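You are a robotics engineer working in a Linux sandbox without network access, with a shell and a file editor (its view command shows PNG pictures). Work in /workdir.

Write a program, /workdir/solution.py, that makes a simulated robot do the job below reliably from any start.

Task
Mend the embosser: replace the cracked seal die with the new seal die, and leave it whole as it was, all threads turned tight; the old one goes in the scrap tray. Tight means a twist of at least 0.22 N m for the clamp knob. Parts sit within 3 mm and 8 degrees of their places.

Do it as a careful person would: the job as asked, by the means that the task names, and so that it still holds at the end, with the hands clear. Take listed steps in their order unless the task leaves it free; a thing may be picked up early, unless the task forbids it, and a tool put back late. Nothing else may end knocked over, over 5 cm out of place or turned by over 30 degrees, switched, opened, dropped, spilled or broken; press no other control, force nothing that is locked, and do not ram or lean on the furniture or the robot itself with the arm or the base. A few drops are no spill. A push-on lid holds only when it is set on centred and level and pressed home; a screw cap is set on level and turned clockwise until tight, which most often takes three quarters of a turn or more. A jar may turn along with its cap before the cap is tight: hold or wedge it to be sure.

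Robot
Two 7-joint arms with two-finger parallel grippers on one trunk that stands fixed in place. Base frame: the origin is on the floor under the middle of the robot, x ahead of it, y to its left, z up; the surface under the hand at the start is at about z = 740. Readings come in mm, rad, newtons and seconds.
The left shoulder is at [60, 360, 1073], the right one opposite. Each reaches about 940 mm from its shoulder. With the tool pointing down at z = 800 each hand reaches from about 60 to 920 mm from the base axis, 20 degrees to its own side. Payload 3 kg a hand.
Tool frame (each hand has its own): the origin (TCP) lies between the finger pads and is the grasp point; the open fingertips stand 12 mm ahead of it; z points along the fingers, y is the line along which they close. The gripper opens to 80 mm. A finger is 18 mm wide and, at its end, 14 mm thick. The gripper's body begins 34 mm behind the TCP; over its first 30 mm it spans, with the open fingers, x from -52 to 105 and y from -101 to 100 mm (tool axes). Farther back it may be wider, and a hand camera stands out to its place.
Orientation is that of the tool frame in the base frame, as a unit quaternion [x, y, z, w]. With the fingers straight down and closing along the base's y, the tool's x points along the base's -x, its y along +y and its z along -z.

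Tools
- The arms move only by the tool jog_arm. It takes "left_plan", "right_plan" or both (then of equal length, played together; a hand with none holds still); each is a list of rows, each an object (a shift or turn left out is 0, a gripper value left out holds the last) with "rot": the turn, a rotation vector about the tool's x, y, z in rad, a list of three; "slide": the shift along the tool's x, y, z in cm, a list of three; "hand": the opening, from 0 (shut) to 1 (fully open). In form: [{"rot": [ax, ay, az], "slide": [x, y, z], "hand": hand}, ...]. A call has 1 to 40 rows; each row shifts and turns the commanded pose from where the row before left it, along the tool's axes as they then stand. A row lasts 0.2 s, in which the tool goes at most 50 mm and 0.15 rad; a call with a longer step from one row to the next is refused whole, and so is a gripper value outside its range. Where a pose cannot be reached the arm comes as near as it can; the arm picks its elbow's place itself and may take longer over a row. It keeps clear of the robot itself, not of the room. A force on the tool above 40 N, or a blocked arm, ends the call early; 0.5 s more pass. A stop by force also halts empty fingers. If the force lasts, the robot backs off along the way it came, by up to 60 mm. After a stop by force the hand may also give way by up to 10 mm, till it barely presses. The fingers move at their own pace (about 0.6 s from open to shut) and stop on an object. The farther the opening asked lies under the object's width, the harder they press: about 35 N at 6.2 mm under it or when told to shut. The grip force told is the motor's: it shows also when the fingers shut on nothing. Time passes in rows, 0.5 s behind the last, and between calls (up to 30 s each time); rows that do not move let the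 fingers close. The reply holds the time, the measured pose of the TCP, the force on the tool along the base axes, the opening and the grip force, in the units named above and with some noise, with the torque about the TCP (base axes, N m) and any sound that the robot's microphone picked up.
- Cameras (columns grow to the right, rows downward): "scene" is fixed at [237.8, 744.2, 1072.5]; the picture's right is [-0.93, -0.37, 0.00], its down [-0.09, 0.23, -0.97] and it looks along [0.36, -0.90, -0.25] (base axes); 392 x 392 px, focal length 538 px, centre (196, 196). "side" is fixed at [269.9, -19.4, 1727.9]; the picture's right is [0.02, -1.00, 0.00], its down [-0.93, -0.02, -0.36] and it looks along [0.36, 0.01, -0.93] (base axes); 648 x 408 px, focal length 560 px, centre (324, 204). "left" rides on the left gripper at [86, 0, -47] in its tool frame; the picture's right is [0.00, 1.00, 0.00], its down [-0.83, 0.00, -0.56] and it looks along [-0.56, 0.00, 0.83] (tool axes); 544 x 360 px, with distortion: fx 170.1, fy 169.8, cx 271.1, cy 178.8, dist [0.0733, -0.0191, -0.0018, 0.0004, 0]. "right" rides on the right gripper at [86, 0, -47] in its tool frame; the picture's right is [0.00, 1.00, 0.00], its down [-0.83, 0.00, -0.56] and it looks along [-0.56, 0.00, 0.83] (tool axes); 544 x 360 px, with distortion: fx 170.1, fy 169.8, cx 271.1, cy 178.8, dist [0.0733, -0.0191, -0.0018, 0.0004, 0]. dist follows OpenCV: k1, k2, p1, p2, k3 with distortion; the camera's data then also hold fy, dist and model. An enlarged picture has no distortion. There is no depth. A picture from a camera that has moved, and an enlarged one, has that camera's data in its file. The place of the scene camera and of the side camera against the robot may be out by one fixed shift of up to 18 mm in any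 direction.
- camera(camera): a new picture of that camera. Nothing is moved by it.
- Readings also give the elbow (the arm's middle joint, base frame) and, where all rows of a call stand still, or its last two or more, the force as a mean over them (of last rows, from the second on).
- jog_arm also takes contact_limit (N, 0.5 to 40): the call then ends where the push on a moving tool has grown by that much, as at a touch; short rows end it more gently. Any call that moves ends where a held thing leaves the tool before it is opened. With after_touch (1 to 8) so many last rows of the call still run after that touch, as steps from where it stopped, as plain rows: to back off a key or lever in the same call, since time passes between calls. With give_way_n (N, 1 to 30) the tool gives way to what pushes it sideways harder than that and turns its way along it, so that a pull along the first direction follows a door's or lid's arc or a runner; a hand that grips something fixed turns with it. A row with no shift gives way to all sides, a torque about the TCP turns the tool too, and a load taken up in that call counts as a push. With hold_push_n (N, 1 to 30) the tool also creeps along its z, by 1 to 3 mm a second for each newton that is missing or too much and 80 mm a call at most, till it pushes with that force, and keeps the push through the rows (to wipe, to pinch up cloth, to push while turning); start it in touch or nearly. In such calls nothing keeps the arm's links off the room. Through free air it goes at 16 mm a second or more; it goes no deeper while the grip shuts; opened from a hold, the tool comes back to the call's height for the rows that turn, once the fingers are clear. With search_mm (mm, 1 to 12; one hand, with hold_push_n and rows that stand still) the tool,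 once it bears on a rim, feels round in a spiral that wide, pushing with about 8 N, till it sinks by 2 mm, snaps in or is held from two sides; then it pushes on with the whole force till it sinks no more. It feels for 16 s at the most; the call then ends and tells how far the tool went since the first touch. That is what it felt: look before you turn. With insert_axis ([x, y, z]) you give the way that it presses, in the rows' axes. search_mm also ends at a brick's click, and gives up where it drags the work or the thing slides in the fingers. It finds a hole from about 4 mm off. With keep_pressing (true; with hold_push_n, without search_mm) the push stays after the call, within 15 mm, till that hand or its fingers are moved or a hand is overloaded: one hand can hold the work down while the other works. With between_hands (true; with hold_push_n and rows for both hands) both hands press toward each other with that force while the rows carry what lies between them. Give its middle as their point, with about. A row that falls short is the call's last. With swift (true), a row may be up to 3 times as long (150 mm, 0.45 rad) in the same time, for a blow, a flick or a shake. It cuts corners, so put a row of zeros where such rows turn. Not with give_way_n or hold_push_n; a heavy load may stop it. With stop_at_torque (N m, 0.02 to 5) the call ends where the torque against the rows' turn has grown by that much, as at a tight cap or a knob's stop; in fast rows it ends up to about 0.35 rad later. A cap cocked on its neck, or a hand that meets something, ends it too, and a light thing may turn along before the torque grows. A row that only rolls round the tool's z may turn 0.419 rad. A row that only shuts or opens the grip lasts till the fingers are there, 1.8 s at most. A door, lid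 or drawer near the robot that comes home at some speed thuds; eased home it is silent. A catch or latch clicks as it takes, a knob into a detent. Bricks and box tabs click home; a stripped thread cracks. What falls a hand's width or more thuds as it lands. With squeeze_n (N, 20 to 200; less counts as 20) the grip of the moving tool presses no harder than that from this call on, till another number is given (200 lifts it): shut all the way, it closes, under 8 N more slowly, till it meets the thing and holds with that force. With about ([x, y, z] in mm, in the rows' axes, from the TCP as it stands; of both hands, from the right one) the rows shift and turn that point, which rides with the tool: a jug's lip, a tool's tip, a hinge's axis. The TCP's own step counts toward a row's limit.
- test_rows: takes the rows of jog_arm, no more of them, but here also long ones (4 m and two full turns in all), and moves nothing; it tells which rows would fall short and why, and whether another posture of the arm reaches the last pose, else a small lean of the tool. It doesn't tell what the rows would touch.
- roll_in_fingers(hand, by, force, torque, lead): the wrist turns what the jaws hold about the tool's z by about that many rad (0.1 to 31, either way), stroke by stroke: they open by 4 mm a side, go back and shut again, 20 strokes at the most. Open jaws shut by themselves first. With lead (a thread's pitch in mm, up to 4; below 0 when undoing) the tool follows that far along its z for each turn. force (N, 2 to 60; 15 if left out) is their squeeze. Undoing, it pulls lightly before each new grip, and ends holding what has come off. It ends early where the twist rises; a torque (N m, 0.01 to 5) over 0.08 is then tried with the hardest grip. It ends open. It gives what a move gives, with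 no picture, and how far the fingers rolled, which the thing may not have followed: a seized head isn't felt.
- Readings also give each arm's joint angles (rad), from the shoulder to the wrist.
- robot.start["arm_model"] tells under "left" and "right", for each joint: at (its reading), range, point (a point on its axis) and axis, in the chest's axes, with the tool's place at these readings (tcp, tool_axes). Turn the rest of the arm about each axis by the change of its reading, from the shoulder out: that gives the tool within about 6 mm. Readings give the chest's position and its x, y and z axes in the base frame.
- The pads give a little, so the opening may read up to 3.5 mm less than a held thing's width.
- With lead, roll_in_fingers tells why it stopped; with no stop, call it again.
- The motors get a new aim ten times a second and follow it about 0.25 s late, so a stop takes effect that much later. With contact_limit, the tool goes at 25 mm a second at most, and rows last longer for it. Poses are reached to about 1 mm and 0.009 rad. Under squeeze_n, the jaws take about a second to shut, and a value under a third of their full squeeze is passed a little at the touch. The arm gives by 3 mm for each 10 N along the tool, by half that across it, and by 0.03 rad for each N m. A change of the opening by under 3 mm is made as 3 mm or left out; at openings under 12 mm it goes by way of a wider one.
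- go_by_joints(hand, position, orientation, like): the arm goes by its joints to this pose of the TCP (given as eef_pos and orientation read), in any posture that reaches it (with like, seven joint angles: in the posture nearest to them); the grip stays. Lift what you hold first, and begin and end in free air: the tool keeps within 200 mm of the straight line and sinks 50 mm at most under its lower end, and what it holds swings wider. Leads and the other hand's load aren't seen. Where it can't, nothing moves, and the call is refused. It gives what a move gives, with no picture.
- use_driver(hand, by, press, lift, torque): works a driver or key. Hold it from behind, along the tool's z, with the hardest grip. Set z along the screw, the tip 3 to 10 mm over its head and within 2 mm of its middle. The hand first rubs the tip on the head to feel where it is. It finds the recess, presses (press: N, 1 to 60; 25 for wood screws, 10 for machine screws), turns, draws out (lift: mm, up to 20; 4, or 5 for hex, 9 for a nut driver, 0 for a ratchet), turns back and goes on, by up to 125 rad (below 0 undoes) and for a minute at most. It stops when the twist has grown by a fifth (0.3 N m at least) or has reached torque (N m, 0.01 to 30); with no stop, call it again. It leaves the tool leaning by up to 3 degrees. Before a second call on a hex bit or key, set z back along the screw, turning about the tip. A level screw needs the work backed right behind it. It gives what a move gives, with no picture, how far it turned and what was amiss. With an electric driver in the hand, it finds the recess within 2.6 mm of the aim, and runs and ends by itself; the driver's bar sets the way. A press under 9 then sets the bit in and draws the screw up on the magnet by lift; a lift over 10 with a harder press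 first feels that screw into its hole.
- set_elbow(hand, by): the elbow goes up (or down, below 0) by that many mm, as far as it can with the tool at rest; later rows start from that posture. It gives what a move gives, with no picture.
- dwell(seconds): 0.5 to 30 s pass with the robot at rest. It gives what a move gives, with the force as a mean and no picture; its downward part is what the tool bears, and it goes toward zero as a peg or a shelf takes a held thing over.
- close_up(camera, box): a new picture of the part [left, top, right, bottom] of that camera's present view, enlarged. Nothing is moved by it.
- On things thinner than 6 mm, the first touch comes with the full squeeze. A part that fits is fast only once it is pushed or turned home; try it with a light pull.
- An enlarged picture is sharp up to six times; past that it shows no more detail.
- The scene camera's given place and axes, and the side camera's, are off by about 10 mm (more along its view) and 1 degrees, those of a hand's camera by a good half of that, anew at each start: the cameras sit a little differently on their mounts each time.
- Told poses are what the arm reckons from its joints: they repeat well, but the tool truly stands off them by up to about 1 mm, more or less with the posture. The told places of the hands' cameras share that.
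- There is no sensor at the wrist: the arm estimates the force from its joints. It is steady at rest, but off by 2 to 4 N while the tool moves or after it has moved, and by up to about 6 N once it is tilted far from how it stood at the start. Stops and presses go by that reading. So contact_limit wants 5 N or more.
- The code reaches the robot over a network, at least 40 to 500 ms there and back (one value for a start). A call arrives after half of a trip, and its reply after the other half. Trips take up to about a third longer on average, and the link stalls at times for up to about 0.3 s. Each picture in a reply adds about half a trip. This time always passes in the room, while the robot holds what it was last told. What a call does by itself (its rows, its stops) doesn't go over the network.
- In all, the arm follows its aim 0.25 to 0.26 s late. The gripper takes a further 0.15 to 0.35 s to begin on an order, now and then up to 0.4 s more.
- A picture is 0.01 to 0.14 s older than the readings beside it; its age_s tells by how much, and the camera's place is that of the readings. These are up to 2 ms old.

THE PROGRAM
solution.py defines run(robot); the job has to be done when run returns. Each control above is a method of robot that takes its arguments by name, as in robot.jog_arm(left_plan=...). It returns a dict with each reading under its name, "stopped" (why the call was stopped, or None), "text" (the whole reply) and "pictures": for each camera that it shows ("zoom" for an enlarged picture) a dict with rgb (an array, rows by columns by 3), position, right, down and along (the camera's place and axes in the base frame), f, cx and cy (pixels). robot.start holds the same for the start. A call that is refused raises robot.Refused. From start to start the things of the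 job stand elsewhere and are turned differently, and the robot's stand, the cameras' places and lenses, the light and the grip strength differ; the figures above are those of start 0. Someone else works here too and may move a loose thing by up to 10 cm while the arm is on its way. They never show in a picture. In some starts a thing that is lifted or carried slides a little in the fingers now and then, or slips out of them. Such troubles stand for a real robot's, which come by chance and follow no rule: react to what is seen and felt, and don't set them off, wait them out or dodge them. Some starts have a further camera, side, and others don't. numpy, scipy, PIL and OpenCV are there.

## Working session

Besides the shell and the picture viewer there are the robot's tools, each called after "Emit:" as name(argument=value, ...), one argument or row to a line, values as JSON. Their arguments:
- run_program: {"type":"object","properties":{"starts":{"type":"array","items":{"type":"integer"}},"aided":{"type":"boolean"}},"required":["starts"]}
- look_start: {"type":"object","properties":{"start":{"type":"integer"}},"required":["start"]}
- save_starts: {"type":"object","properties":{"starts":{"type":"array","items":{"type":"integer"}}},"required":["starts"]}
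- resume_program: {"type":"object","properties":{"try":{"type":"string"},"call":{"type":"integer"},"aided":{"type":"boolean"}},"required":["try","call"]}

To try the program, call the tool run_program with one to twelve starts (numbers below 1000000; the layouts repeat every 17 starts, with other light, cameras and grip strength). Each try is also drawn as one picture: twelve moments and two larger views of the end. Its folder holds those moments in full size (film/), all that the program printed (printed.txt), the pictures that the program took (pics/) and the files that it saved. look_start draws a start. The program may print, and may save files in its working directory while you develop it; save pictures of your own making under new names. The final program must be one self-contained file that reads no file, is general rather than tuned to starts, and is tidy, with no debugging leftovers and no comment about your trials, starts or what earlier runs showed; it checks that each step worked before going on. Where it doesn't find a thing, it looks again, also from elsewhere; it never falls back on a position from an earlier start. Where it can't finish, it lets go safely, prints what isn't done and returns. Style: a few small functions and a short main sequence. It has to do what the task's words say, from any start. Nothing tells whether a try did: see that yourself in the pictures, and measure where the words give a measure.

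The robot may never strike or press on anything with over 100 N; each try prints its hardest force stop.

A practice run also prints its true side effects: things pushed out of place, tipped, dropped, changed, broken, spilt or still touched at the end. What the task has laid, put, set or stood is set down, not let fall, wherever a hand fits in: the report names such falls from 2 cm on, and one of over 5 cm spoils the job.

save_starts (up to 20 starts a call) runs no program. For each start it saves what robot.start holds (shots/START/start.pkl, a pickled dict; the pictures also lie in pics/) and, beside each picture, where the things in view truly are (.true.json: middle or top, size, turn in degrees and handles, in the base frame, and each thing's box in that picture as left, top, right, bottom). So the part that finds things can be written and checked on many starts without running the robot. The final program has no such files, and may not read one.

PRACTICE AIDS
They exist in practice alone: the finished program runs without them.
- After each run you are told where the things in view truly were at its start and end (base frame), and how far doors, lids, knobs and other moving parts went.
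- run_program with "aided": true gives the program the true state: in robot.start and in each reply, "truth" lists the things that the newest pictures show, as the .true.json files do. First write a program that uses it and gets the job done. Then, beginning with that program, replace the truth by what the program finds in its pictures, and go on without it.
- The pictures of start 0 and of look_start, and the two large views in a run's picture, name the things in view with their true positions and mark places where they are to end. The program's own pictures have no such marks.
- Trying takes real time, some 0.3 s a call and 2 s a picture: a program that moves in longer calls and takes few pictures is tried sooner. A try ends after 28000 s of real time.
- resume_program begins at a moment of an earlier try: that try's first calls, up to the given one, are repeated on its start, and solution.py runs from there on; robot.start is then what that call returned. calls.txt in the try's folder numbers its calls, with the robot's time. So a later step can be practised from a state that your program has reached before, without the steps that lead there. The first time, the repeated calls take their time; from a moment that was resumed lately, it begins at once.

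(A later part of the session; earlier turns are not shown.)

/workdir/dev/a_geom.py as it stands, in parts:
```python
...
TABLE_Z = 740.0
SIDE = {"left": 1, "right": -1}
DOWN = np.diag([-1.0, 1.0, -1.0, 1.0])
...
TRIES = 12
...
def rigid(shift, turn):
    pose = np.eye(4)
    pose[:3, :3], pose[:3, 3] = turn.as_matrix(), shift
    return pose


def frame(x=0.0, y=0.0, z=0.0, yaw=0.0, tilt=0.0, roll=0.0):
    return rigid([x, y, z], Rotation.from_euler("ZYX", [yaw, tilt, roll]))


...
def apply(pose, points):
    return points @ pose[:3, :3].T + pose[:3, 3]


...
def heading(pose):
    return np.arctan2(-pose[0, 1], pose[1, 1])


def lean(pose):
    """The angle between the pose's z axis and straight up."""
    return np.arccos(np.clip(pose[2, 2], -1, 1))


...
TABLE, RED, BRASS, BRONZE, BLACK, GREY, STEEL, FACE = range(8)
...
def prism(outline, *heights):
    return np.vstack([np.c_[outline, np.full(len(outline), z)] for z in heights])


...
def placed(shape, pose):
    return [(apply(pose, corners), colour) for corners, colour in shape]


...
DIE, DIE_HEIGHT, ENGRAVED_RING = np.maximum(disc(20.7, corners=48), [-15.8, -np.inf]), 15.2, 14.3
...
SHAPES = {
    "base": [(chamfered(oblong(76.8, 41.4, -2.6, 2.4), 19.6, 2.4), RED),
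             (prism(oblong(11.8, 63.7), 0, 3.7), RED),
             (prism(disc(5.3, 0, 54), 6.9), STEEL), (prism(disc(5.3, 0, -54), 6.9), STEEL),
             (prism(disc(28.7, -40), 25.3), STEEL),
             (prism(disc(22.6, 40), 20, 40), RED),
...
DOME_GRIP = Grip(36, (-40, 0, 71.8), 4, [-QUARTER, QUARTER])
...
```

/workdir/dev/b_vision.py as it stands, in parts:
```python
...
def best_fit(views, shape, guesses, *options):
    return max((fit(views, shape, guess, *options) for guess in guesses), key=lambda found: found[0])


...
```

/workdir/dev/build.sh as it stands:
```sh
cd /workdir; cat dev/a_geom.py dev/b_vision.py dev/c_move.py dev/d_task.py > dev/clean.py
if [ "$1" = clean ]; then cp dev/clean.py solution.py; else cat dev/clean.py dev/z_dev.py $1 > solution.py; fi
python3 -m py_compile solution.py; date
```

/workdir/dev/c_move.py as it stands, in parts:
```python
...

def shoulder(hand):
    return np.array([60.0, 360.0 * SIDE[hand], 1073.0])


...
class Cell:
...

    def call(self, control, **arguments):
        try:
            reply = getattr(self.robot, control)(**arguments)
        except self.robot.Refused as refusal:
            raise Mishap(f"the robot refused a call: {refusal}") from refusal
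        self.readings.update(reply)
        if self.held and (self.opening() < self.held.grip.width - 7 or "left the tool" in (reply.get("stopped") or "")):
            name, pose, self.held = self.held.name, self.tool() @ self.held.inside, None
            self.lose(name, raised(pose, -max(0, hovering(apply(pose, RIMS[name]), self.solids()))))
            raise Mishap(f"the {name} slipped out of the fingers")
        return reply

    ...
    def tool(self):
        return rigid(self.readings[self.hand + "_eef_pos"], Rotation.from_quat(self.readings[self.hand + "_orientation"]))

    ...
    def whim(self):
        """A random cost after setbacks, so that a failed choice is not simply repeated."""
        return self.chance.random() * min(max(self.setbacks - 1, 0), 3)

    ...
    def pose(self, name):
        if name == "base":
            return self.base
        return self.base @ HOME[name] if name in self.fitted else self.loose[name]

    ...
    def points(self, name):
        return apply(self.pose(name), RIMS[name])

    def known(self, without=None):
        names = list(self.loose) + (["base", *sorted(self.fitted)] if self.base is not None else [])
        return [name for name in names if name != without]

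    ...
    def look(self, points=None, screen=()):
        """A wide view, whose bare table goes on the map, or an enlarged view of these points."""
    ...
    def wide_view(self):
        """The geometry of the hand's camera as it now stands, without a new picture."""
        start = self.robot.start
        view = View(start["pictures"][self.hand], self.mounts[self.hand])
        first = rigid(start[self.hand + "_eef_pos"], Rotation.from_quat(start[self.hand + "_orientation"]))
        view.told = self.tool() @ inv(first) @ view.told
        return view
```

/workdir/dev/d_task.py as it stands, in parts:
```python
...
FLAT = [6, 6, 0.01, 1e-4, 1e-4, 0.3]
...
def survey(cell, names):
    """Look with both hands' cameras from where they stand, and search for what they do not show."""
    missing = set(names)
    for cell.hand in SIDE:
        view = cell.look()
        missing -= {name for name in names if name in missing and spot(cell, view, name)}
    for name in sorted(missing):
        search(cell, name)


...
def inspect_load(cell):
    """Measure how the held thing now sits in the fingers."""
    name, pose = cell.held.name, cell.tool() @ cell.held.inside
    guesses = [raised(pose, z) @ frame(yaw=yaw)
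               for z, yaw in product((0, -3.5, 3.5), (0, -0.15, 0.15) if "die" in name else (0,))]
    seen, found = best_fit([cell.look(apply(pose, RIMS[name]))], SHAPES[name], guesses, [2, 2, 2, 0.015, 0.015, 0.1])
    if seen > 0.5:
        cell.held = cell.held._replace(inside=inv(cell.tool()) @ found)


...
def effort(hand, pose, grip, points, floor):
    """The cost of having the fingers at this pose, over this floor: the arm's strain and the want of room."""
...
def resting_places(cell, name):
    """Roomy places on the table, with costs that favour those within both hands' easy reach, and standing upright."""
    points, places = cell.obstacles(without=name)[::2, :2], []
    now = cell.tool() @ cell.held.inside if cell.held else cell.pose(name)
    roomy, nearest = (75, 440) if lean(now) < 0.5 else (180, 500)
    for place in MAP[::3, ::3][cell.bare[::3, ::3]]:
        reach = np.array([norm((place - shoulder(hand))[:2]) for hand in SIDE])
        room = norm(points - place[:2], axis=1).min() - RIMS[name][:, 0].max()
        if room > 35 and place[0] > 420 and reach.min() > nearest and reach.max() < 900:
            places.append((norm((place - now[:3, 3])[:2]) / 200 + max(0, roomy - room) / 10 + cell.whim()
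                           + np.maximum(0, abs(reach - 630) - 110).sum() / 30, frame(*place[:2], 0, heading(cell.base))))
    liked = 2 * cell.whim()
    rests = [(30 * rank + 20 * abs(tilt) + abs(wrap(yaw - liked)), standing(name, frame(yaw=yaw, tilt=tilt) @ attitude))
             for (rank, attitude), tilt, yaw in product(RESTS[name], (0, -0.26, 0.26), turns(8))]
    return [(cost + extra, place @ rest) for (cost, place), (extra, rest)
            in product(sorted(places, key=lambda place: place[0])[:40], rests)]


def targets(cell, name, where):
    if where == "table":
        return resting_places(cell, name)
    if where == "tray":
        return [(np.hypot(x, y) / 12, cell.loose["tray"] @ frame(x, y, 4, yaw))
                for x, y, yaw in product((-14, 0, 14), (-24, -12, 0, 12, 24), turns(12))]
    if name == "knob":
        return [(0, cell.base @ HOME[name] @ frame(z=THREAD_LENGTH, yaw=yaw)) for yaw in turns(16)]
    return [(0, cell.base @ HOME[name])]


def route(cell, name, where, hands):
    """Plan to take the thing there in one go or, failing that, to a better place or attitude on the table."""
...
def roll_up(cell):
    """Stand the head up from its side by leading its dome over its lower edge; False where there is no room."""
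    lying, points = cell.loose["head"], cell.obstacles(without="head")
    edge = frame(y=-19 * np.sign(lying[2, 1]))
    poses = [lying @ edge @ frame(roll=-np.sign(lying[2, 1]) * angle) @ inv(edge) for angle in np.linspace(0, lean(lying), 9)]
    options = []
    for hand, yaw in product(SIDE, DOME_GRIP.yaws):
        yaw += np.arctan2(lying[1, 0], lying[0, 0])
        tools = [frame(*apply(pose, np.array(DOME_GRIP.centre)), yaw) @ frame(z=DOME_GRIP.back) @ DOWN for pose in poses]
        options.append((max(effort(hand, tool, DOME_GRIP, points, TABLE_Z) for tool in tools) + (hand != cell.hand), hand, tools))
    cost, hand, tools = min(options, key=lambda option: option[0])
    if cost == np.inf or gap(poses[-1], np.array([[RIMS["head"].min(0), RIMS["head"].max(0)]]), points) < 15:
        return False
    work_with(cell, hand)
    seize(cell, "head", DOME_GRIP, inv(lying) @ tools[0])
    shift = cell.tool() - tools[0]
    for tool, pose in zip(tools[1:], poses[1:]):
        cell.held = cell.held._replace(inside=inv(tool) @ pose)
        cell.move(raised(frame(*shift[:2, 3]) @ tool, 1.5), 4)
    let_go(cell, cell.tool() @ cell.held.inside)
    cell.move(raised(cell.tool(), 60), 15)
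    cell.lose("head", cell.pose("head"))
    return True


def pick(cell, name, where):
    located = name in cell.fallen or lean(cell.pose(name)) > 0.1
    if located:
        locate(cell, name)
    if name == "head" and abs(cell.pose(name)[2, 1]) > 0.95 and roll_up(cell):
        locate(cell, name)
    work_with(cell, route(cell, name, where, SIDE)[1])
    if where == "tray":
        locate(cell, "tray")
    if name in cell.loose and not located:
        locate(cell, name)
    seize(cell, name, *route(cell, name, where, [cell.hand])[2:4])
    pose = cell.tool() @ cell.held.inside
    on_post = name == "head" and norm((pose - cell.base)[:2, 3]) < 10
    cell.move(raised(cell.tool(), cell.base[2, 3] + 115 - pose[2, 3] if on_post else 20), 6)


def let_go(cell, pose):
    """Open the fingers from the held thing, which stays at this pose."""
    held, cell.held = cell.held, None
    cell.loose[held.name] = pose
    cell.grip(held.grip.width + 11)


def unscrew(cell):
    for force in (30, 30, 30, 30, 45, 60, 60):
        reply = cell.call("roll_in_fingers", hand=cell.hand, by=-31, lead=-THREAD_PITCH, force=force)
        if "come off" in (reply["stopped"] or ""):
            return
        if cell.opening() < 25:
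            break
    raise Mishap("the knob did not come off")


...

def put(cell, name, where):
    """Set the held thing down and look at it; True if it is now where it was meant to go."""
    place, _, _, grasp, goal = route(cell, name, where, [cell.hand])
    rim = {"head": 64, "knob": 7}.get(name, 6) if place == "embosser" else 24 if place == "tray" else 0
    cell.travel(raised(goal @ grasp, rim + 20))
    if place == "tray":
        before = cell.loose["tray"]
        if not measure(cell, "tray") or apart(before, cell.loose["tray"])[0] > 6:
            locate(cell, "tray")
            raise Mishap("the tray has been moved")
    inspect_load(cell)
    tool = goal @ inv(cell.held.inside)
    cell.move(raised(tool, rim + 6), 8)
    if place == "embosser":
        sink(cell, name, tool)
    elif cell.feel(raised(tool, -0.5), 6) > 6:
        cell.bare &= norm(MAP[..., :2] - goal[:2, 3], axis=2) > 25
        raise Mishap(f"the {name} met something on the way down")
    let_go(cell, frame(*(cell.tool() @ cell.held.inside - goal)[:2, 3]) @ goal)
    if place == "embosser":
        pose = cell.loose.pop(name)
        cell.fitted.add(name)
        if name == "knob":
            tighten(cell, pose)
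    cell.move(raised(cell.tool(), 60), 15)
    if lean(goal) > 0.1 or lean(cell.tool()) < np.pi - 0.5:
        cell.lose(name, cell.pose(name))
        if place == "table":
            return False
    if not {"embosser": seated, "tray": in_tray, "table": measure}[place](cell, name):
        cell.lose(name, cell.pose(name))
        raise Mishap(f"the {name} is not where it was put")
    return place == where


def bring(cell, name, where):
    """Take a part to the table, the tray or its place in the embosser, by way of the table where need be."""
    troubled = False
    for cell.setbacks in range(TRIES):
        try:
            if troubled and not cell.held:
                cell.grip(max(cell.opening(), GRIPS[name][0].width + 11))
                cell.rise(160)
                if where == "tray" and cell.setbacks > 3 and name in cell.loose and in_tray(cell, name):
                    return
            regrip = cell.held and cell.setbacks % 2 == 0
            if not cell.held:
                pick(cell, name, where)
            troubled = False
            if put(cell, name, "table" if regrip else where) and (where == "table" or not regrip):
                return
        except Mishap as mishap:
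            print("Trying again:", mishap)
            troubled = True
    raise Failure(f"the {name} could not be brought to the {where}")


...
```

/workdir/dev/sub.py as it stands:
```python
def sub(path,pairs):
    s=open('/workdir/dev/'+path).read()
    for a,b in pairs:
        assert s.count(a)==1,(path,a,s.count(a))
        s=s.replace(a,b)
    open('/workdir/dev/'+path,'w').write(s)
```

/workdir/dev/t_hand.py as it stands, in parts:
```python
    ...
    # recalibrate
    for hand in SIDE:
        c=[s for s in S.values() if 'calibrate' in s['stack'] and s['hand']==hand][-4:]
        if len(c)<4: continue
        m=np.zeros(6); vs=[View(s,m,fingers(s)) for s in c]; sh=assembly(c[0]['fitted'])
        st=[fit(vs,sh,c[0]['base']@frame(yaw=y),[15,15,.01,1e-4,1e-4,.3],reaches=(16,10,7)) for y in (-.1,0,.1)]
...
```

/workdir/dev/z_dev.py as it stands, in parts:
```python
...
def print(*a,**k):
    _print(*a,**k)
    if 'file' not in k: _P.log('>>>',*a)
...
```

```bash
cd /workdir && python3 - <<'E'
import sys; sys.path.insert(0,'dev')
from sub import sub
sub('d_task.py',[('''for z, yaw in product((0, -3.5, 3.5), (0, -0.15''','''for z, yaw in product((0, -3.5, 3.5, -7, -10.5), (0, -0.15''')])
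E
grep -l "torque" dev/e*.py; tail -n 30 dev/e7.py dev/e8.py | cut -c1-200; grep -h "roll.*'torque'" runs/032_*/log.txt | sed -e "s/{.*}//" | cut -c1-250; cat runs/032_start30/calls.txt | tail -12 | cut -c1-200
```

```text
dev/e7.py
==> dev/e7.py <==
def run(robot):
    b=Bot(robot)
    h='left'
    b.call('dwell',seconds=0.5,show=False)
    p,R=b.pose(h)
    b.move(h,p+[0,0,-12],R,step=3,contact_limit=7)
    b.grip(h,50)
    b.move(h,p+[0,0,80],R)
    b.move(h,[480,250,980],R)
    h='right'
    b.move(h,[600,-261,830],down(0.39),hand=0.7); b.shot(h); print(b.true('clamp knob'))
    b.move(h,[600,-261,780],down(0.39))
    b.move(h,[600,-261,759],down(0.39))
    b.grip(h,0); b.shot(h,[170,150,370,282])
    b.move(h,[600,-261,890],down(0.39))
    b.move(h,[671.5,-49,890],down(3.4)); b.shot(h,[170,150,370,282]); print(b.true('clamp knob'))
    b.move(h,[671.5,-49,875],down(3.4))
    b.move(h,[671.5,-49,850],down(3.4),step=3,contact_limit=5);  b.shot('scene',[110,175,160,225]); print(b.true('clamp knob'))
    b.call('jog_arm',right_plan=[{}]*5,hold_push_n=5,search_mm=3); b.shot('scene',[110,175,160,225]); print(b.true('clamp knob'))
    for i in range(5):
        r=b.call('roll_in_fingers',hand=h,by=31,lead=1.25,force=15,torque=0.32)
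        b.shot('scene',[110,175,160,225]); print(b.true('clamp knob'))
        if r['stopped']: break

==> dev/e8.py <==
def run(robot):
    b=Bot(robot)
    h='right'
    b.call('dwell',seconds=0.5,show=False)
    def rep(tag):
        b.call('close_up',show=False,camera='scene',box=[110,175,160,225])
        print(tag,'yaw %.1f'%np.degrees(b.yaw(h)),'Mz',b.last[h+'_moment'][2],'op',b.last[h+'_opening'],b.last[h+'_grip_force'],'knob',b.true('clamp knob')['yaw'],b.true('clamp knob')['centre'])
    p,R=b.pose(h)
    b.move(h,p,down(np.radians(-110+22.5+90+45)),show=False); rep('free ccw')
    b.move(h,p,down(np.radians(-110+22.5+90+135)),show=False); rep('free ccw')
    b.move(h,p,down(np.radians(-110+22.5+90+90)),show=False); rep('free cw')
    b.grip(h,0,show=False); rep('grip')
    for i in range(22):
        r=b.call('jog_arm',show=False,right_plan=[{'rot':[0,0,0.02]}]*2)
        rep(str(i)+' '+' '.join(l for l in r['text'].split('\n') if not l.startswith(('left_','right','chest','time_s'))))
162 roll t543 r   [670.1, 49.1, 851.8] yaw -88 F [0.0, 1.7, 1.1] Mz -0.05 op 53.9 0.1 q 0.8 0.9 -0.3 2.0  ['fingers rolled: 20.769', 'strokes: 7']
163 roll t610 r   [669.8, 49.6, 849.3] yaw -79 F [1.3, 0.1, -0.6] Mz 0.07 op 53.9 0.1 q 0.7 0.8 -0.2 1.9  ['fingers rolled: 15.533', 'strokes: 6']
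164 roll t643 r   [669.8, 50.2, 847.7] yaw 101 F [-0.8, -2.7, -2.1] Mz -0.11 op 53.0 0.0 q 0.3 0.9 0.4 -1.0 the twist at the wrist rose to the torque asked for ['fingers rolled: 1.518', 'strokes: 3']
135 roll t465 r   [620.1, -150.2, 854.2] yaw -117 F [-0.4, -0.4, 1.1] Mz 0.0 op 54.1 0.1 q 0.9 0.6 -0.6 2.1  ['fingers rolled: 16.93', 'strokes: 6']
136 roll t530 r   [620.1, -150.1, 852.3] yaw -117 F [0.0, 0.2, 0.0] Mz 0.04 op 54.1 0.0 q 1.0 0.6 -0.6 2.1  ['fingers rolled: 15.708', 'strokes: 6']
137 roll t575 r   [620.0, -150.2, 850.7] yaw 33 F [-1.3, 0.9, 1.2] Mz 0.07 op 54.1 0.2 q 0.4 0.5 -0.0 -0.2 the twist at the wrist rose to the torque asked for ['fingers rolled: 4.992', 'strokes: 4']
139 roll t444 r   [719.8, -50.3, 851.0] yaw -94 F [1.2, -1.2, -0.1] Mz 0.16 op 54.1 0.0 q 0.6 0.8 -0.2 2.0  ['fingers rolled: 16.93', 'strokes: 6']
140 roll t509 r   [720.0, -50.5, 847.3] yaw -94 F [-0.2, -0.1, -0.5] Mz 0.05 op 54.1 0.2 q 0.6 0.8 -0.2 2.0  ['fingers rolled: 15.708', 'strokes: 6']
141 roll t553 r   [719.9, -50.4, 846.1] yaw 50 F [0.6, -1.8, -2.3] Mz -0.1 op 53.9 0.0 q 0.3 0.8 0.2 -0.3 the twist at the wrist rose to the torque asked for ['fingers rolled: 4.992', 'strokes: 4']
328 roll t884 l   [669.5, -0.2, 853.3] yaw 124 F [-0.6, -1.2, 0.0] Mz -0.14 op 53.8 0.1 q 0.0 0.9 0.7 -3.2  ['fingers rolled: 20.595', 'strokes: 7']
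329 roll t948 l   [669.8, -0.4, 850.8] yaw 114 F [0.4, 0.9, 1.1] Mz -0.03 op 53.8 0.0 q -0.0 0.9 0.7 -3.4  ['fingers rolled: 15.882', 'strokes: 6']
330 roll t974 l   [670.0, -0.2, 850.8] yaw -147 F [0.0, -0.3, -0.5] Mz -0.01 op 54.2 0.0 q 0.2 0.8 0.4 -1.8 the twist at the wrist rose to the torque asked for ['fingers rolled: 1.117', 'strokes: 3']
143 roll t470 r   [669.9, -49.6, 852.3] yaw -96 F [0.9, 1.4, 0.8] Mz -0.13 op 54.1 0.0 q 0.7 0.7 -0.2 2.0  ['fingers rolled: 18.151', 'strokes: 7']
144 roll t535 r   [669.6, -49.0, 849.2] yaw -98 F [1.5, 0.3, 1.3] Mz -0.09 op 54.1 0.0 q 0.7 0.7 -0.3 2.0  ['fingers rolled: 15.708', 'strokes: 6']
145 roll t578 r   [669.9, -50.2, 847.3] yaw 107 F [0.8, 0.0, 0.5] Mz -0.1 op 54.4 0.1 q 0.1 0.7 0.4 -1.2 the twist at the wrist rose to the torque asked for ['fingers rolled: 4.102', 'strokes: 4']
142 roll t462 r   [669.8, 48.9, 850.9] yaw -81 F [-0.2, 2.2, -0.7] Mz -0.03 op 53.0 0.1 q 0.7 0.9 -0.2 1.9  ['fingers rolled: 20.246', 'strokes: 7']
143 roll t527 r   [669.3, 49.6, 848.2] yaw -82 F [0.1, 0.9, 0.1] Mz -0.1 op 53.9 0.0 q 0.7 0.9 -0.2 1.9  ['fingers rolled: 15.708', 'strokes: 6']
144 roll t560 r   [670.5, 49.9, 848.1] yaw 79 F [-0.3, 1.0, -0.3] Mz -0.13 op 53.9 0.0 q 0.4 0.9 0.3 -0.7 the twist at the wrist rose to the torque asked for ['fingers rolled: 1.518', 'strokes: 3']
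140 roll t447 l   [669.6, -50.4, 853.8] yaw 118 F [-1.0, 0.0, 0.5] Mz 0.07 op 53.8 0.0 q 0.1 1.0 0.7 -3.3  ['fingers rolled: 16.406', 'strokes: 6']
141 roll t511 l   [669.4, -49.8, 851.1] yaw 117 F [-0.3, -0.2, 1.0] Mz 0.1 op 53.8 0.0 q 0.1 1.0 0.7 -3.3  ['fingers rolled: 15.708', 'strokes: 6']
142 roll t556 l   [669.4, -50.5, 849.8] yaw -127 F [-1.8, 1.6, 0.2] Mz 0.1 op 54.1 0.0 q 0.3 0.9 0.4 -1.4 the twist at the wrist rose to the torque asked for ['fingers rolled: 5.445', 'strokes: 4']
166 roll t514 r   [720.2, -50.2, 851.2] yaw -96 F [0.9, -0.1, 1.3] Mz 0.13 op 54.1 0.0 q 0.7 0.9 -0.3 2.0  ['fingers rolled: 19.722', 'strokes: 7']
167 roll t578 r   [720.2, -49.9, 847.8] yaw -87 F [0.2, -0.2, -0.1] Mz 0.02 op 54.1 0.1 q 0.6 0.8 -0.2 1.8  ['fingers rolled: 15.533', 'strokes: 6']
168 roll t611 r   [720.3, -50.3, 847.3] yaw 34 F [0.8, 0.2, 0.1] Mz -0.1 op 54.4 0.1 q 0.3 0.8 0.1 -0.1 the twist at the wrist rose to the torque asked for ['fingers rolled: 2.356', 'strokes: 3']
216 roll t644 l   [770.1, -0.3, 853.1] yaw 135 F [0.4, -1.9, -2.9] Mz -0.1 op 53.8 0.1 q 0.2 1.2 0.5 -3.3  ['fingers rolled: 18.85', 'strokes: 7']
217 roll t709 l   [771.9, -1.8, 848.7] yaw 134 F [0.5, -1.5, -3.6] Mz -0.1 op 53.8 0.1 q 0.3 1.2 0.5 -3.3  ['fingers rolled: 15.708', 'strokes: 6']
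218 roll t744 l   [770.3, -0.4, 848.4] yaw -55 F [1.1, -1.3, -2.4] Mz -0.2 op 54.4 0.0 q 0.4 1.2 0.1 -0.5 the twist at the wrist rose to the torque asked for ['fingers rolled: 3.211', 'strokes: 4']
140 roll t452 l   [719.3, -0.7, 851.5] yaw 124 F [0.1, 1.1, 0.8] Mz 0.1 op 54.0 0.0 q 0.1 1.0 0.6 -3.3  ['fingers rolled: 20.595', 'strokes: 7']
141 roll t517 l   [719.5, -1.0, 848.9] yaw 124 F [-0.9, 0.4, 0.2] Mz -0.03 op 54.0 0.0 q 0.1 1.0 0.6 -3.3  ['fingers rolled: 15.708', 'strokes: 6']
142 roll t550 l   [719.4, -0.6, 848.3] yaw -56 F [0.3, -0.3, -0.6] Mz 0.14 op 53.0 0.0 q 0.4 0.9 0.1 -0.4 the twist at the wrist rose to the torque asked for ['fingers rolled: 1.518', 'strokes: 3']
131 roll t467 r   [669.7, -150.0, 852.5] yaw -115 F [0.0, 1.7, 1.2] Mz -0.14 op 54.0 0.0 q 0.8 0.6 -0.5 2.1  ['fingers rolled: 20.071', 'strokes: 7']
132 roll t534 r   [669.8, -150.2, 850.4] yaw -106 F [-0.1, 1.8, 0.4] Mz 0.05 op 54.0 0.1 q 0.6 0.6 -0.3 2.0  ['fingers rolled: 15.533', 'strokes: 6']
133 roll t567 r   [669.6, -150.1, 850.2] yaw 36 F [-0.3, -0.1, -1.1] Mz -0.06 op 54.0 0.1 q 0.2 0.6 0.1 -0.2 the twist at the wrist rose to the torque asked for ['fingers rolled: 1.937', 'strokes: 3']
144 roll t484 r   [720.2, -50.1, 852.5] yaw -94 F [-0.8, 1.3, 0.0] Mz 0.18 op 54.1 0.1 q 0.6 0.8 -0.2 2.0  ['fingers rolled: 16.581', 'strokes: 6']
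145 roll t550 r   [720.2, -50.6, 848.8] yaw -95 F [-0.1, -0.2, -0.7] Mz 0.03 op 54.1 0.1 q 0.6 0.8 -0.2 2.0  ['fingers rolled: 15.708', 'strokes: 6']
146 roll t596 r   [721.0, -49.6, 847.9] yaw 34 F [-0.9, -0.5, -0.2] Mz 0.18 op 54.3 0.1 q 0.3 0.8 0.2 -0.1 the twist at the wrist rose to the torque asked for ['fingers rolled: 5.445', 'strokes: 4']
134 373.4 s close_up
135 374.5 s jog_arm
136 376.6 s jog_arm
137 377.8 s jog_arm
138 378.6 s jog_arm
139 443.6 s roll_in_fingers
140 509.0 s roll_in_fingers
141 553.0 s roll_in_fingers
142 554.6 s jog_arm
143 554.7 s close_up
144 556.3 s jog_arm
145 559.3 s jog_arm
```

```bash
cd /workdir && cat > solution.py <<'E'
import numpy as np
def run(robot):
    def knob():
        r=robot.close_up(camera='right',box=[200,150,350,250])
        return [t.get('yaw') for t in r.get('truth',[]) if t['name']=='clamp knob' and 'centre' in t]
    def mz():
        r=robot.dwell(seconds=0.5); return r['right_moment'][2], r['right_opening'], r['right_grip_force']
    print('open',mz(),knob())
    robot.jog_arm(right_plan=[{'hand':0}]); print('shut',mz(),knob())
    for i in range(14):
        robot.jog_arm(right_plan=[{'rot':[0,0,0.012]}]); print(i,mz(),knob())
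    robot.jog_arm(right_plan=[{'hand':0.7}]); print('open',mz(),knob())
E
```

```text
(no output)
```

Emit:
resume_program(
  try="runs/032_start30",
  call=141,
  aided=true,
)

```text
start 30: the program ran to its end; ended at 590 s after 50 calls; force stops 0; side effects: none; picture: runs/033_start30/film.png
truly, at the start (base frame, mm): seal die middle [722.0, -228.0, 748.0], turned 6.0 degrees; embosser head middle [680.0, -50.0, 806.0], turned -90.0 degrees; clamp knob middle [720.0, -50.0, 842.0], turned -90.0 degrees; cracked seal die middle [642.0, -50.0, 768.0], turned -90.0 degrees; scrap tray top [675.0, 230.0, 744.0], turned -90.0 degrees; embosser plunger middle [640.0, -50.0, 815.0], slid to -0.0 (shut 0.0, open 4.0); scrap tray middle [675.0, 230.0, 754.0], turned -90.0 degrees
truly, at the end (base frame, mm): seal die middle [643.0, -50.0, 768.0], turned -90.0 degrees; embosser head middle [680.0, -50.0, 806.0], turned -90.0 degrees; clamp knob middle [720.0, -50.0, 842.0], turned -112.0 degrees; cracked seal die middle [678.0, 228.0, 752.0], turned -120.0 degrees; scrap tray top [675.0, 230.0, 744.0], turned -90.0 degrees; embosser plunger middle [640.0, -50.0, 815.0], slid to -0.0 (shut 0.0, open 4.0); leaflet middle [967.0, 34.0, 873.0], turned -89.0 degrees; scrap tray middle [675.0, 230.0, 754.0], turned -90.0 degrees
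truly, parts that move: embosser plunger slides from 0 (shut) to 4 (open) mm: -0 at the start, -0 to -0 on the way, -0 at the end
open (-0.1, 53.9, 0.0) [-104.0]
shut (-0.1, 35.7, 30.9) [-104.0]
0 (0.03, 35.7, 31.3) [-105.0]
1 (0.47, 35.7, 30.9) [-105.0]
2 (0.8, 35.7, 31.1) [-106.0]
3 (0.0, 35.7, 31.2) [-107.0]
4 (0.84, 35.7, 31.4) [-107.0]
5 (0.03, 35.9, 31.2) [-108.0]
6 (0.11, 35.9, 31.1) [-108.0]
7 (0.7, 35.9, 30.8) [-109.0]
8 (0.04, 35.9, 31.1) [-109.0]
9 (0.08, 35.9, 30.9) [-110.0]
10 (0.76, 35.9, 31.1) [-111.0]
11 (0.75, 35.9, 30.8) [-111.0]
12 (0.65, 36.0, 31.2) [-112.0]
13 (0.14, 36.0, 31.3) [-112.0]
open (0.02, 55.9, 0.0) [-112.0]
```

```bash
cd /workdir && awk 'length>120 {print FILENAME":"FNR": "$0}' dev/a_geom.py dev/b_vision.py dev/c_move.py dev/d_task.py; bash dev/build.sh clean; python3 -m pyflakes solution.py 2>&1 | head; python3 - <<'E'
import ast,re
s=open('/workdir/solution.py').read(); t=ast.parse(s)
for n in ast.walk(t):
    if isinstance(n,ast.FunctionDef):
        c=len(re.findall(r'\b'+n.name+r'\b',s))
        if c<2 or n.end_lineno-n.lineno>24 : print(n.name,c,n.end_lineno-n.lineno+1)
for m in set(re.findall(r'\b[A-Z][A-Z_]{2,}\b',s)):
    if len(re.findall(r'\b'+m+r'\b',s))<2: print('once',m)
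E
```

```text
dev/a_geom.py:166:     "new die": [(prism(DIE, 5.2, DIE_HEIGHT - 0.1), BRASS), (prism(DIE, 0, 5.2), BRASS), (prism(DIE, DIE_HEIGHT), FACE)],
dev/b_vision.py:6: EDGE_WEIGHTS = np.array([[0, 0, 0], [1, 0, 0], [0, 1, 0], [0, 1, 0], [0, 0, -0.6], [1.2, -1.2, 0], [-1, 0, 0], [0, 0, 0.6]])
dev/c_move.py:97:         return rigid(self.readings[self.hand + "_eef_pos"], Rotation.from_quat(self.readings[self.hand + "_orientation"]))
dev/c_move.py:130:         return [solid for name in self.known(without) if name != "tray" for solid in placed(SHAPES[name], self.pose(name))]
dev/d_task.py:122:     seen, found = best_fit([cell.look(cell.points(name), load)], SHAPES[name], [pose @ frame(yaw=yaw) for yaw in yaws], FLAT)
dev/d_task.py:274:                            + np.maximum(0, abs(reach - 630) - 110).sum() / 30, frame(*place[:2], 0, heading(cell.base))))
dev/d_task.py:331:     poses = [lying @ edge @ frame(roll=-np.sign(lying[2, 1]) * angle) @ inv(edge) for angle in np.linspace(0, lean(lying), 9)]
dev/d_task.py:335:         tools = [frame(*apply(pose, np.array(DOME_GRIP.centre)), yaw) @ frame(z=DOME_GRIP.back) @ DOWN for pose in poses]
dev/d_task.py:336:         options.append((max(effort(hand, tool, DOME_GRIP, points, TABLE_Z) for tool in tools) + (hand != cell.hand), hand, tools))
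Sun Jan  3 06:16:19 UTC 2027
python3.13: No module named pyflakes
fit 6 34
put 4 33
run 1 11
once TCP
once MORPH_ELLIPSE
once TM_CCORR
once INTER_LINEAR
once ZYX
once BORDER_REPLICATE
once INTER_NEAREST
```

```bash
cd /workdir && cp -r dev /tmp/dev_before_tidy && python3 - <<'E'
import sys; sys.path.insert(0,'dev')
from sub import sub
sub('a_geom.py',[('''    "new die": [(prism(DIE, 5.2, DIE_HEIGHT - 0.1), BRASS), (prism(DIE, 0, 5.2), BRASS), (prism(DIE, DIE_HEIGHT), FACE)],
''','''    "new die": [(prism(DIE, 5.2, DIE_HEIGHT - 0.1), BRASS), (prism(DIE, 0, 5.2), BRASS),
                (prism(DIE, DIE_HEIGHT), FACE)],
''')])
sub('b_vision.py',[('''[0, 1, 0], [0, 1, 0], [0, 0, -0.6], [1.2''','''[0, 1, 0], [0, 1, 0],
                         [0, 0, -0.6], [1.2''')])
sub('c_move.py',[('''        return rigid(self.readings[self.hand + "_eef_pos"], Rotation.from_quat(self.readings[self.hand + "_orientation"]))
''','''        return tool_pose(self.readings, self.hand)
'''),
('''        first = rigid(start[self.hand + "_eef_pos"], Rotation.from_quat(start[self.hand + "_orientation"]))
        view.told = self.tool() @ inv(first) @ view.told
''','''        view.told = self.tool() @ inv(tool_pose(start, self.hand)) @ view.told
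'''),
('''def shoulder(hand):''','''def tool_pose(readings, hand):
    return rigid(readings[hand + "_eef_pos"], Rotation.from_quat(readings[hand + "_orientation"]))


def shoulder(hand):'''),
('''        return [solid for name in self.known(without) if name != "tray" for solid in placed(SHAPES[name], self.pose(name))]
''','''        return [solid for name in self.known(without) if name != "tray"
                for solid in placed(SHAPES[name], self.pose(name))]
'''),
('''    def call(self, control, **arguments):
''','''    def call(self, control, **arguments):
        """Use one of the robot's controls, and notice if the held thing is gone after it."""
''')])
sub('d_task.py',[('''    for cell.hand in SIDE:
        view = cell.look()
''','''    for hand in SIDE:
        cell.hand = hand
        view = cell.look()
'''),
('''    seen, found = best_fit([cell.look(cell.points(name), load)], SHAPES[name], [pose @ frame(yaw=yaw) for yaw in yaws], FLAT)
''','''    guesses = [pose @ frame(yaw=yaw) for yaw in yaws]
    seen, found = best_fit([cell.look(cell.points(name), load)], SHAPES[name], guesses, FLAT)
'''),
('''            places.append((norm((place - now[:3, 3])[:2]) / 200 + max(0, roomy - room) / 10 + cell.whim()
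                           + np.maximum(0, abs(reach - 630) - 110).sum() / 30, frame(*place[:2], 0, heading(cell.base))))
''','''            cost = (norm((place - now[:3, 3])[:2]) / 200 + max(0, roomy - room) / 10 + cell.whim()
                    + np.maximum(0, abs(reach - 630) - 110).sum() / 30)
            places.append((cost, frame(*place[:2], 0, heading(cell.base))))
'''),
('''    edge = frame(y=-19 * np.sign(lying[2, 1]))
    poses = [lying @ edge @ frame(roll=-np.sign(lying[2, 1]) * angle) @ inv(edge) for angle in np.linspace(0, lean(lying), 9)]
    options = []
''','''    way, options = -np.sign(lying[2, 1]), []
    edge = frame(y=19 * way)
    poses = [lying @ edge @ frame(roll=way * angle) @ inv(edge) for angle in np.linspace(0, lean(lying), 9)]
    domes = [apply(pose, np.array(DOME_GRIP.centre)) for pose in poses]
'''),
('''        tools = [frame(*apply(pose, np.array(DOME_GRIP.centre)), yaw) @ frame(z=DOME_GRIP.back) @ DOWN for pose in poses]
        options.append((max(effort(hand, tool, DOME_GRIP, points, TABLE_Z) for tool in tools) + (hand != cell.hand), hand, tools))
''','''        tools = [frame(*dome, yaw) @ frame(z=DOME_GRIP.back) @ DOWN for dome in domes]
        cost = max(effort(hand, tool, DOME_GRIP, points, TABLE_Z) for tool in tools) + (hand != cell.hand)
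        options.append((cost, hand, tools))
'''),
('''def put(cell, name, where):
    """Set the held thing down and look at it; True if it is now where it was meant to go."""
    place, _, _, grasp, goal = route(cell, name, where, [cell.hand])
    rim =''','''def set_down(cell, name, place, grasp, goal):
    """Carry the held thing over its goal, see how it hangs, lower it till it bears and let go."""
    rim ='''),
('''    let_go(cell, frame(*(cell.tool() @ cell.held.inside - goal)[:2, 3]) @ goal)
    if place == "embosser":
''','''    let_go(cell, frame(*(cell.tool() @ cell.held.inside - goal)[:2, 3]) @ goal)


def put(cell, name, where):
    """Set the held thing down and look at it; True if it is now where it was meant to go."""
    place, _, _, grasp, goal = route(cell, name, where, [cell.hand])
    set_down(cell, name, place, grasp, goal)
    if place == "embosser":
'''),
('''    for cell.setbacks in range(TRIES):
        try:
''','''    for attempt in range(TRIES):
        cell.setbacks = attempt
        try:
'''),
('''where == "tray" and cell.setbacks > 3 and''','''where == "tray" and attempt > 3 and'''),
('''cell.held and cell.setbacks % 2 == 0''','''cell.held and attempt % 2 == 0'''),
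('''def pick(cell, name, where):
''','''def pick(cell, name, where):
    """Take the thing up with the hand and the grip that suit where it is to go."""
'''),
('''def unscrew(cell):
''','''def unscrew(cell):
    """Turn the knob off its stud, squeezing harder if it takes long; the fingers end holding it."""
'''),
('''def targets(cell, name, where):
''','''def targets(cell, name, where):
    """(cost, pose) for each way in which the thing may end on the table, in the tray or in the embosser."""
'''),
])
E
bash dev/build.sh clean; awk 'length>120' solution.py; sed -n '/^def bring/,$p' solution.py; python3 dev/t_plan.py | head -3
```

```text
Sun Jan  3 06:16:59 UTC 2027
def bring(cell, name, where):
    """Take a part to the table, the tray or its place in the embosser, by way of the table where need be."""
    troubled = False
    for attempt in range(TRIES):
        cell.setbacks = attempt
        try:
            if troubled and not cell.held:
                cell.grip(max(cell.opening(), GRIPS[name][0].width + 11))
                cell.rise(160)
                if where == "tray" and attempt > 3 and name in cell.loose and in_tray(cell, name):
                    return
            regrip = cell.held and attempt % 2 == 0
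            if not cell.held:
                pick(cell, name, where)
            troubled = False
            if put(cell, name, "table" if regrip else where) and (where == "table" or not regrip):
                return
        except Mishap as mishap:
            print("Trying again:", mishap)
            troubled = True
    raise Failure(f"the {name} could not be brought to the {where}")


def withdraw(cell):
    """Set down what is still held and take the hand clear."""
    with suppress(Mishap, Failure):
        if cell.held:
            put(cell, cell.held.name, "table")
    with suppress(Mishap):
        if cell.held:
            cell.feel(raised(cell.tool(), TABLE_Z + 13 - cell.tool()[2, 3]), 6)
            let_go(cell, cell.tool() @ cell.held.inside)
        cell.stand_back()


STEPS = [("knob", "table"), ("head", "table"), ("old die", "tray"),
         ("new die", "embosser"), ("head", "embosser"), ("knob", "embosser")]


def run(robot):
    cell, steps = Cell(robot), list(STEPS)
    try:
        survey(cell, ["base", "tray", "new die"])
        while steps:
            bring(cell, *steps[0])
            steps.pop(0)
        print("The embosser is mended.")
    except (Mishap, Failure) as trouble:
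        print(f"Stopped: {trouble}. Not done:", ", ".join(f"{name} to the {where}" for name, where in steps))
    withdraw(cell)
0 [630. -50.] k>ta R(500,80)[2/0] h>ta R(591,-340)[2/0] o>tr L(625,230)[2/2] n>em L(590,-50)[0/2] h>em R(630,-50)[0/2] k>em R(670,-50)[0/0] 1s
1 [680. -50.] k>ta R(560,80)[2/0] h>ta R(561,-220)[2/0] o>tr L(675,230)[2/2] n>ta R(467,-10)[8/1] slant 8/8 g0 lean 0 n>em R(640,-50)[1/1] h>em R(680,-50)[0/2] k>em R(720,-50)[0/0] 1s
2 [730.   0.] k>ta R(560,50)[5/0] h>ta R(531,-100)[3/0] o>tr L(725,280)[2/2] n>em L(690,0)[0/2] h>em L(730,0)[0/3] k>em L(770,0)[0/3] 1s
```

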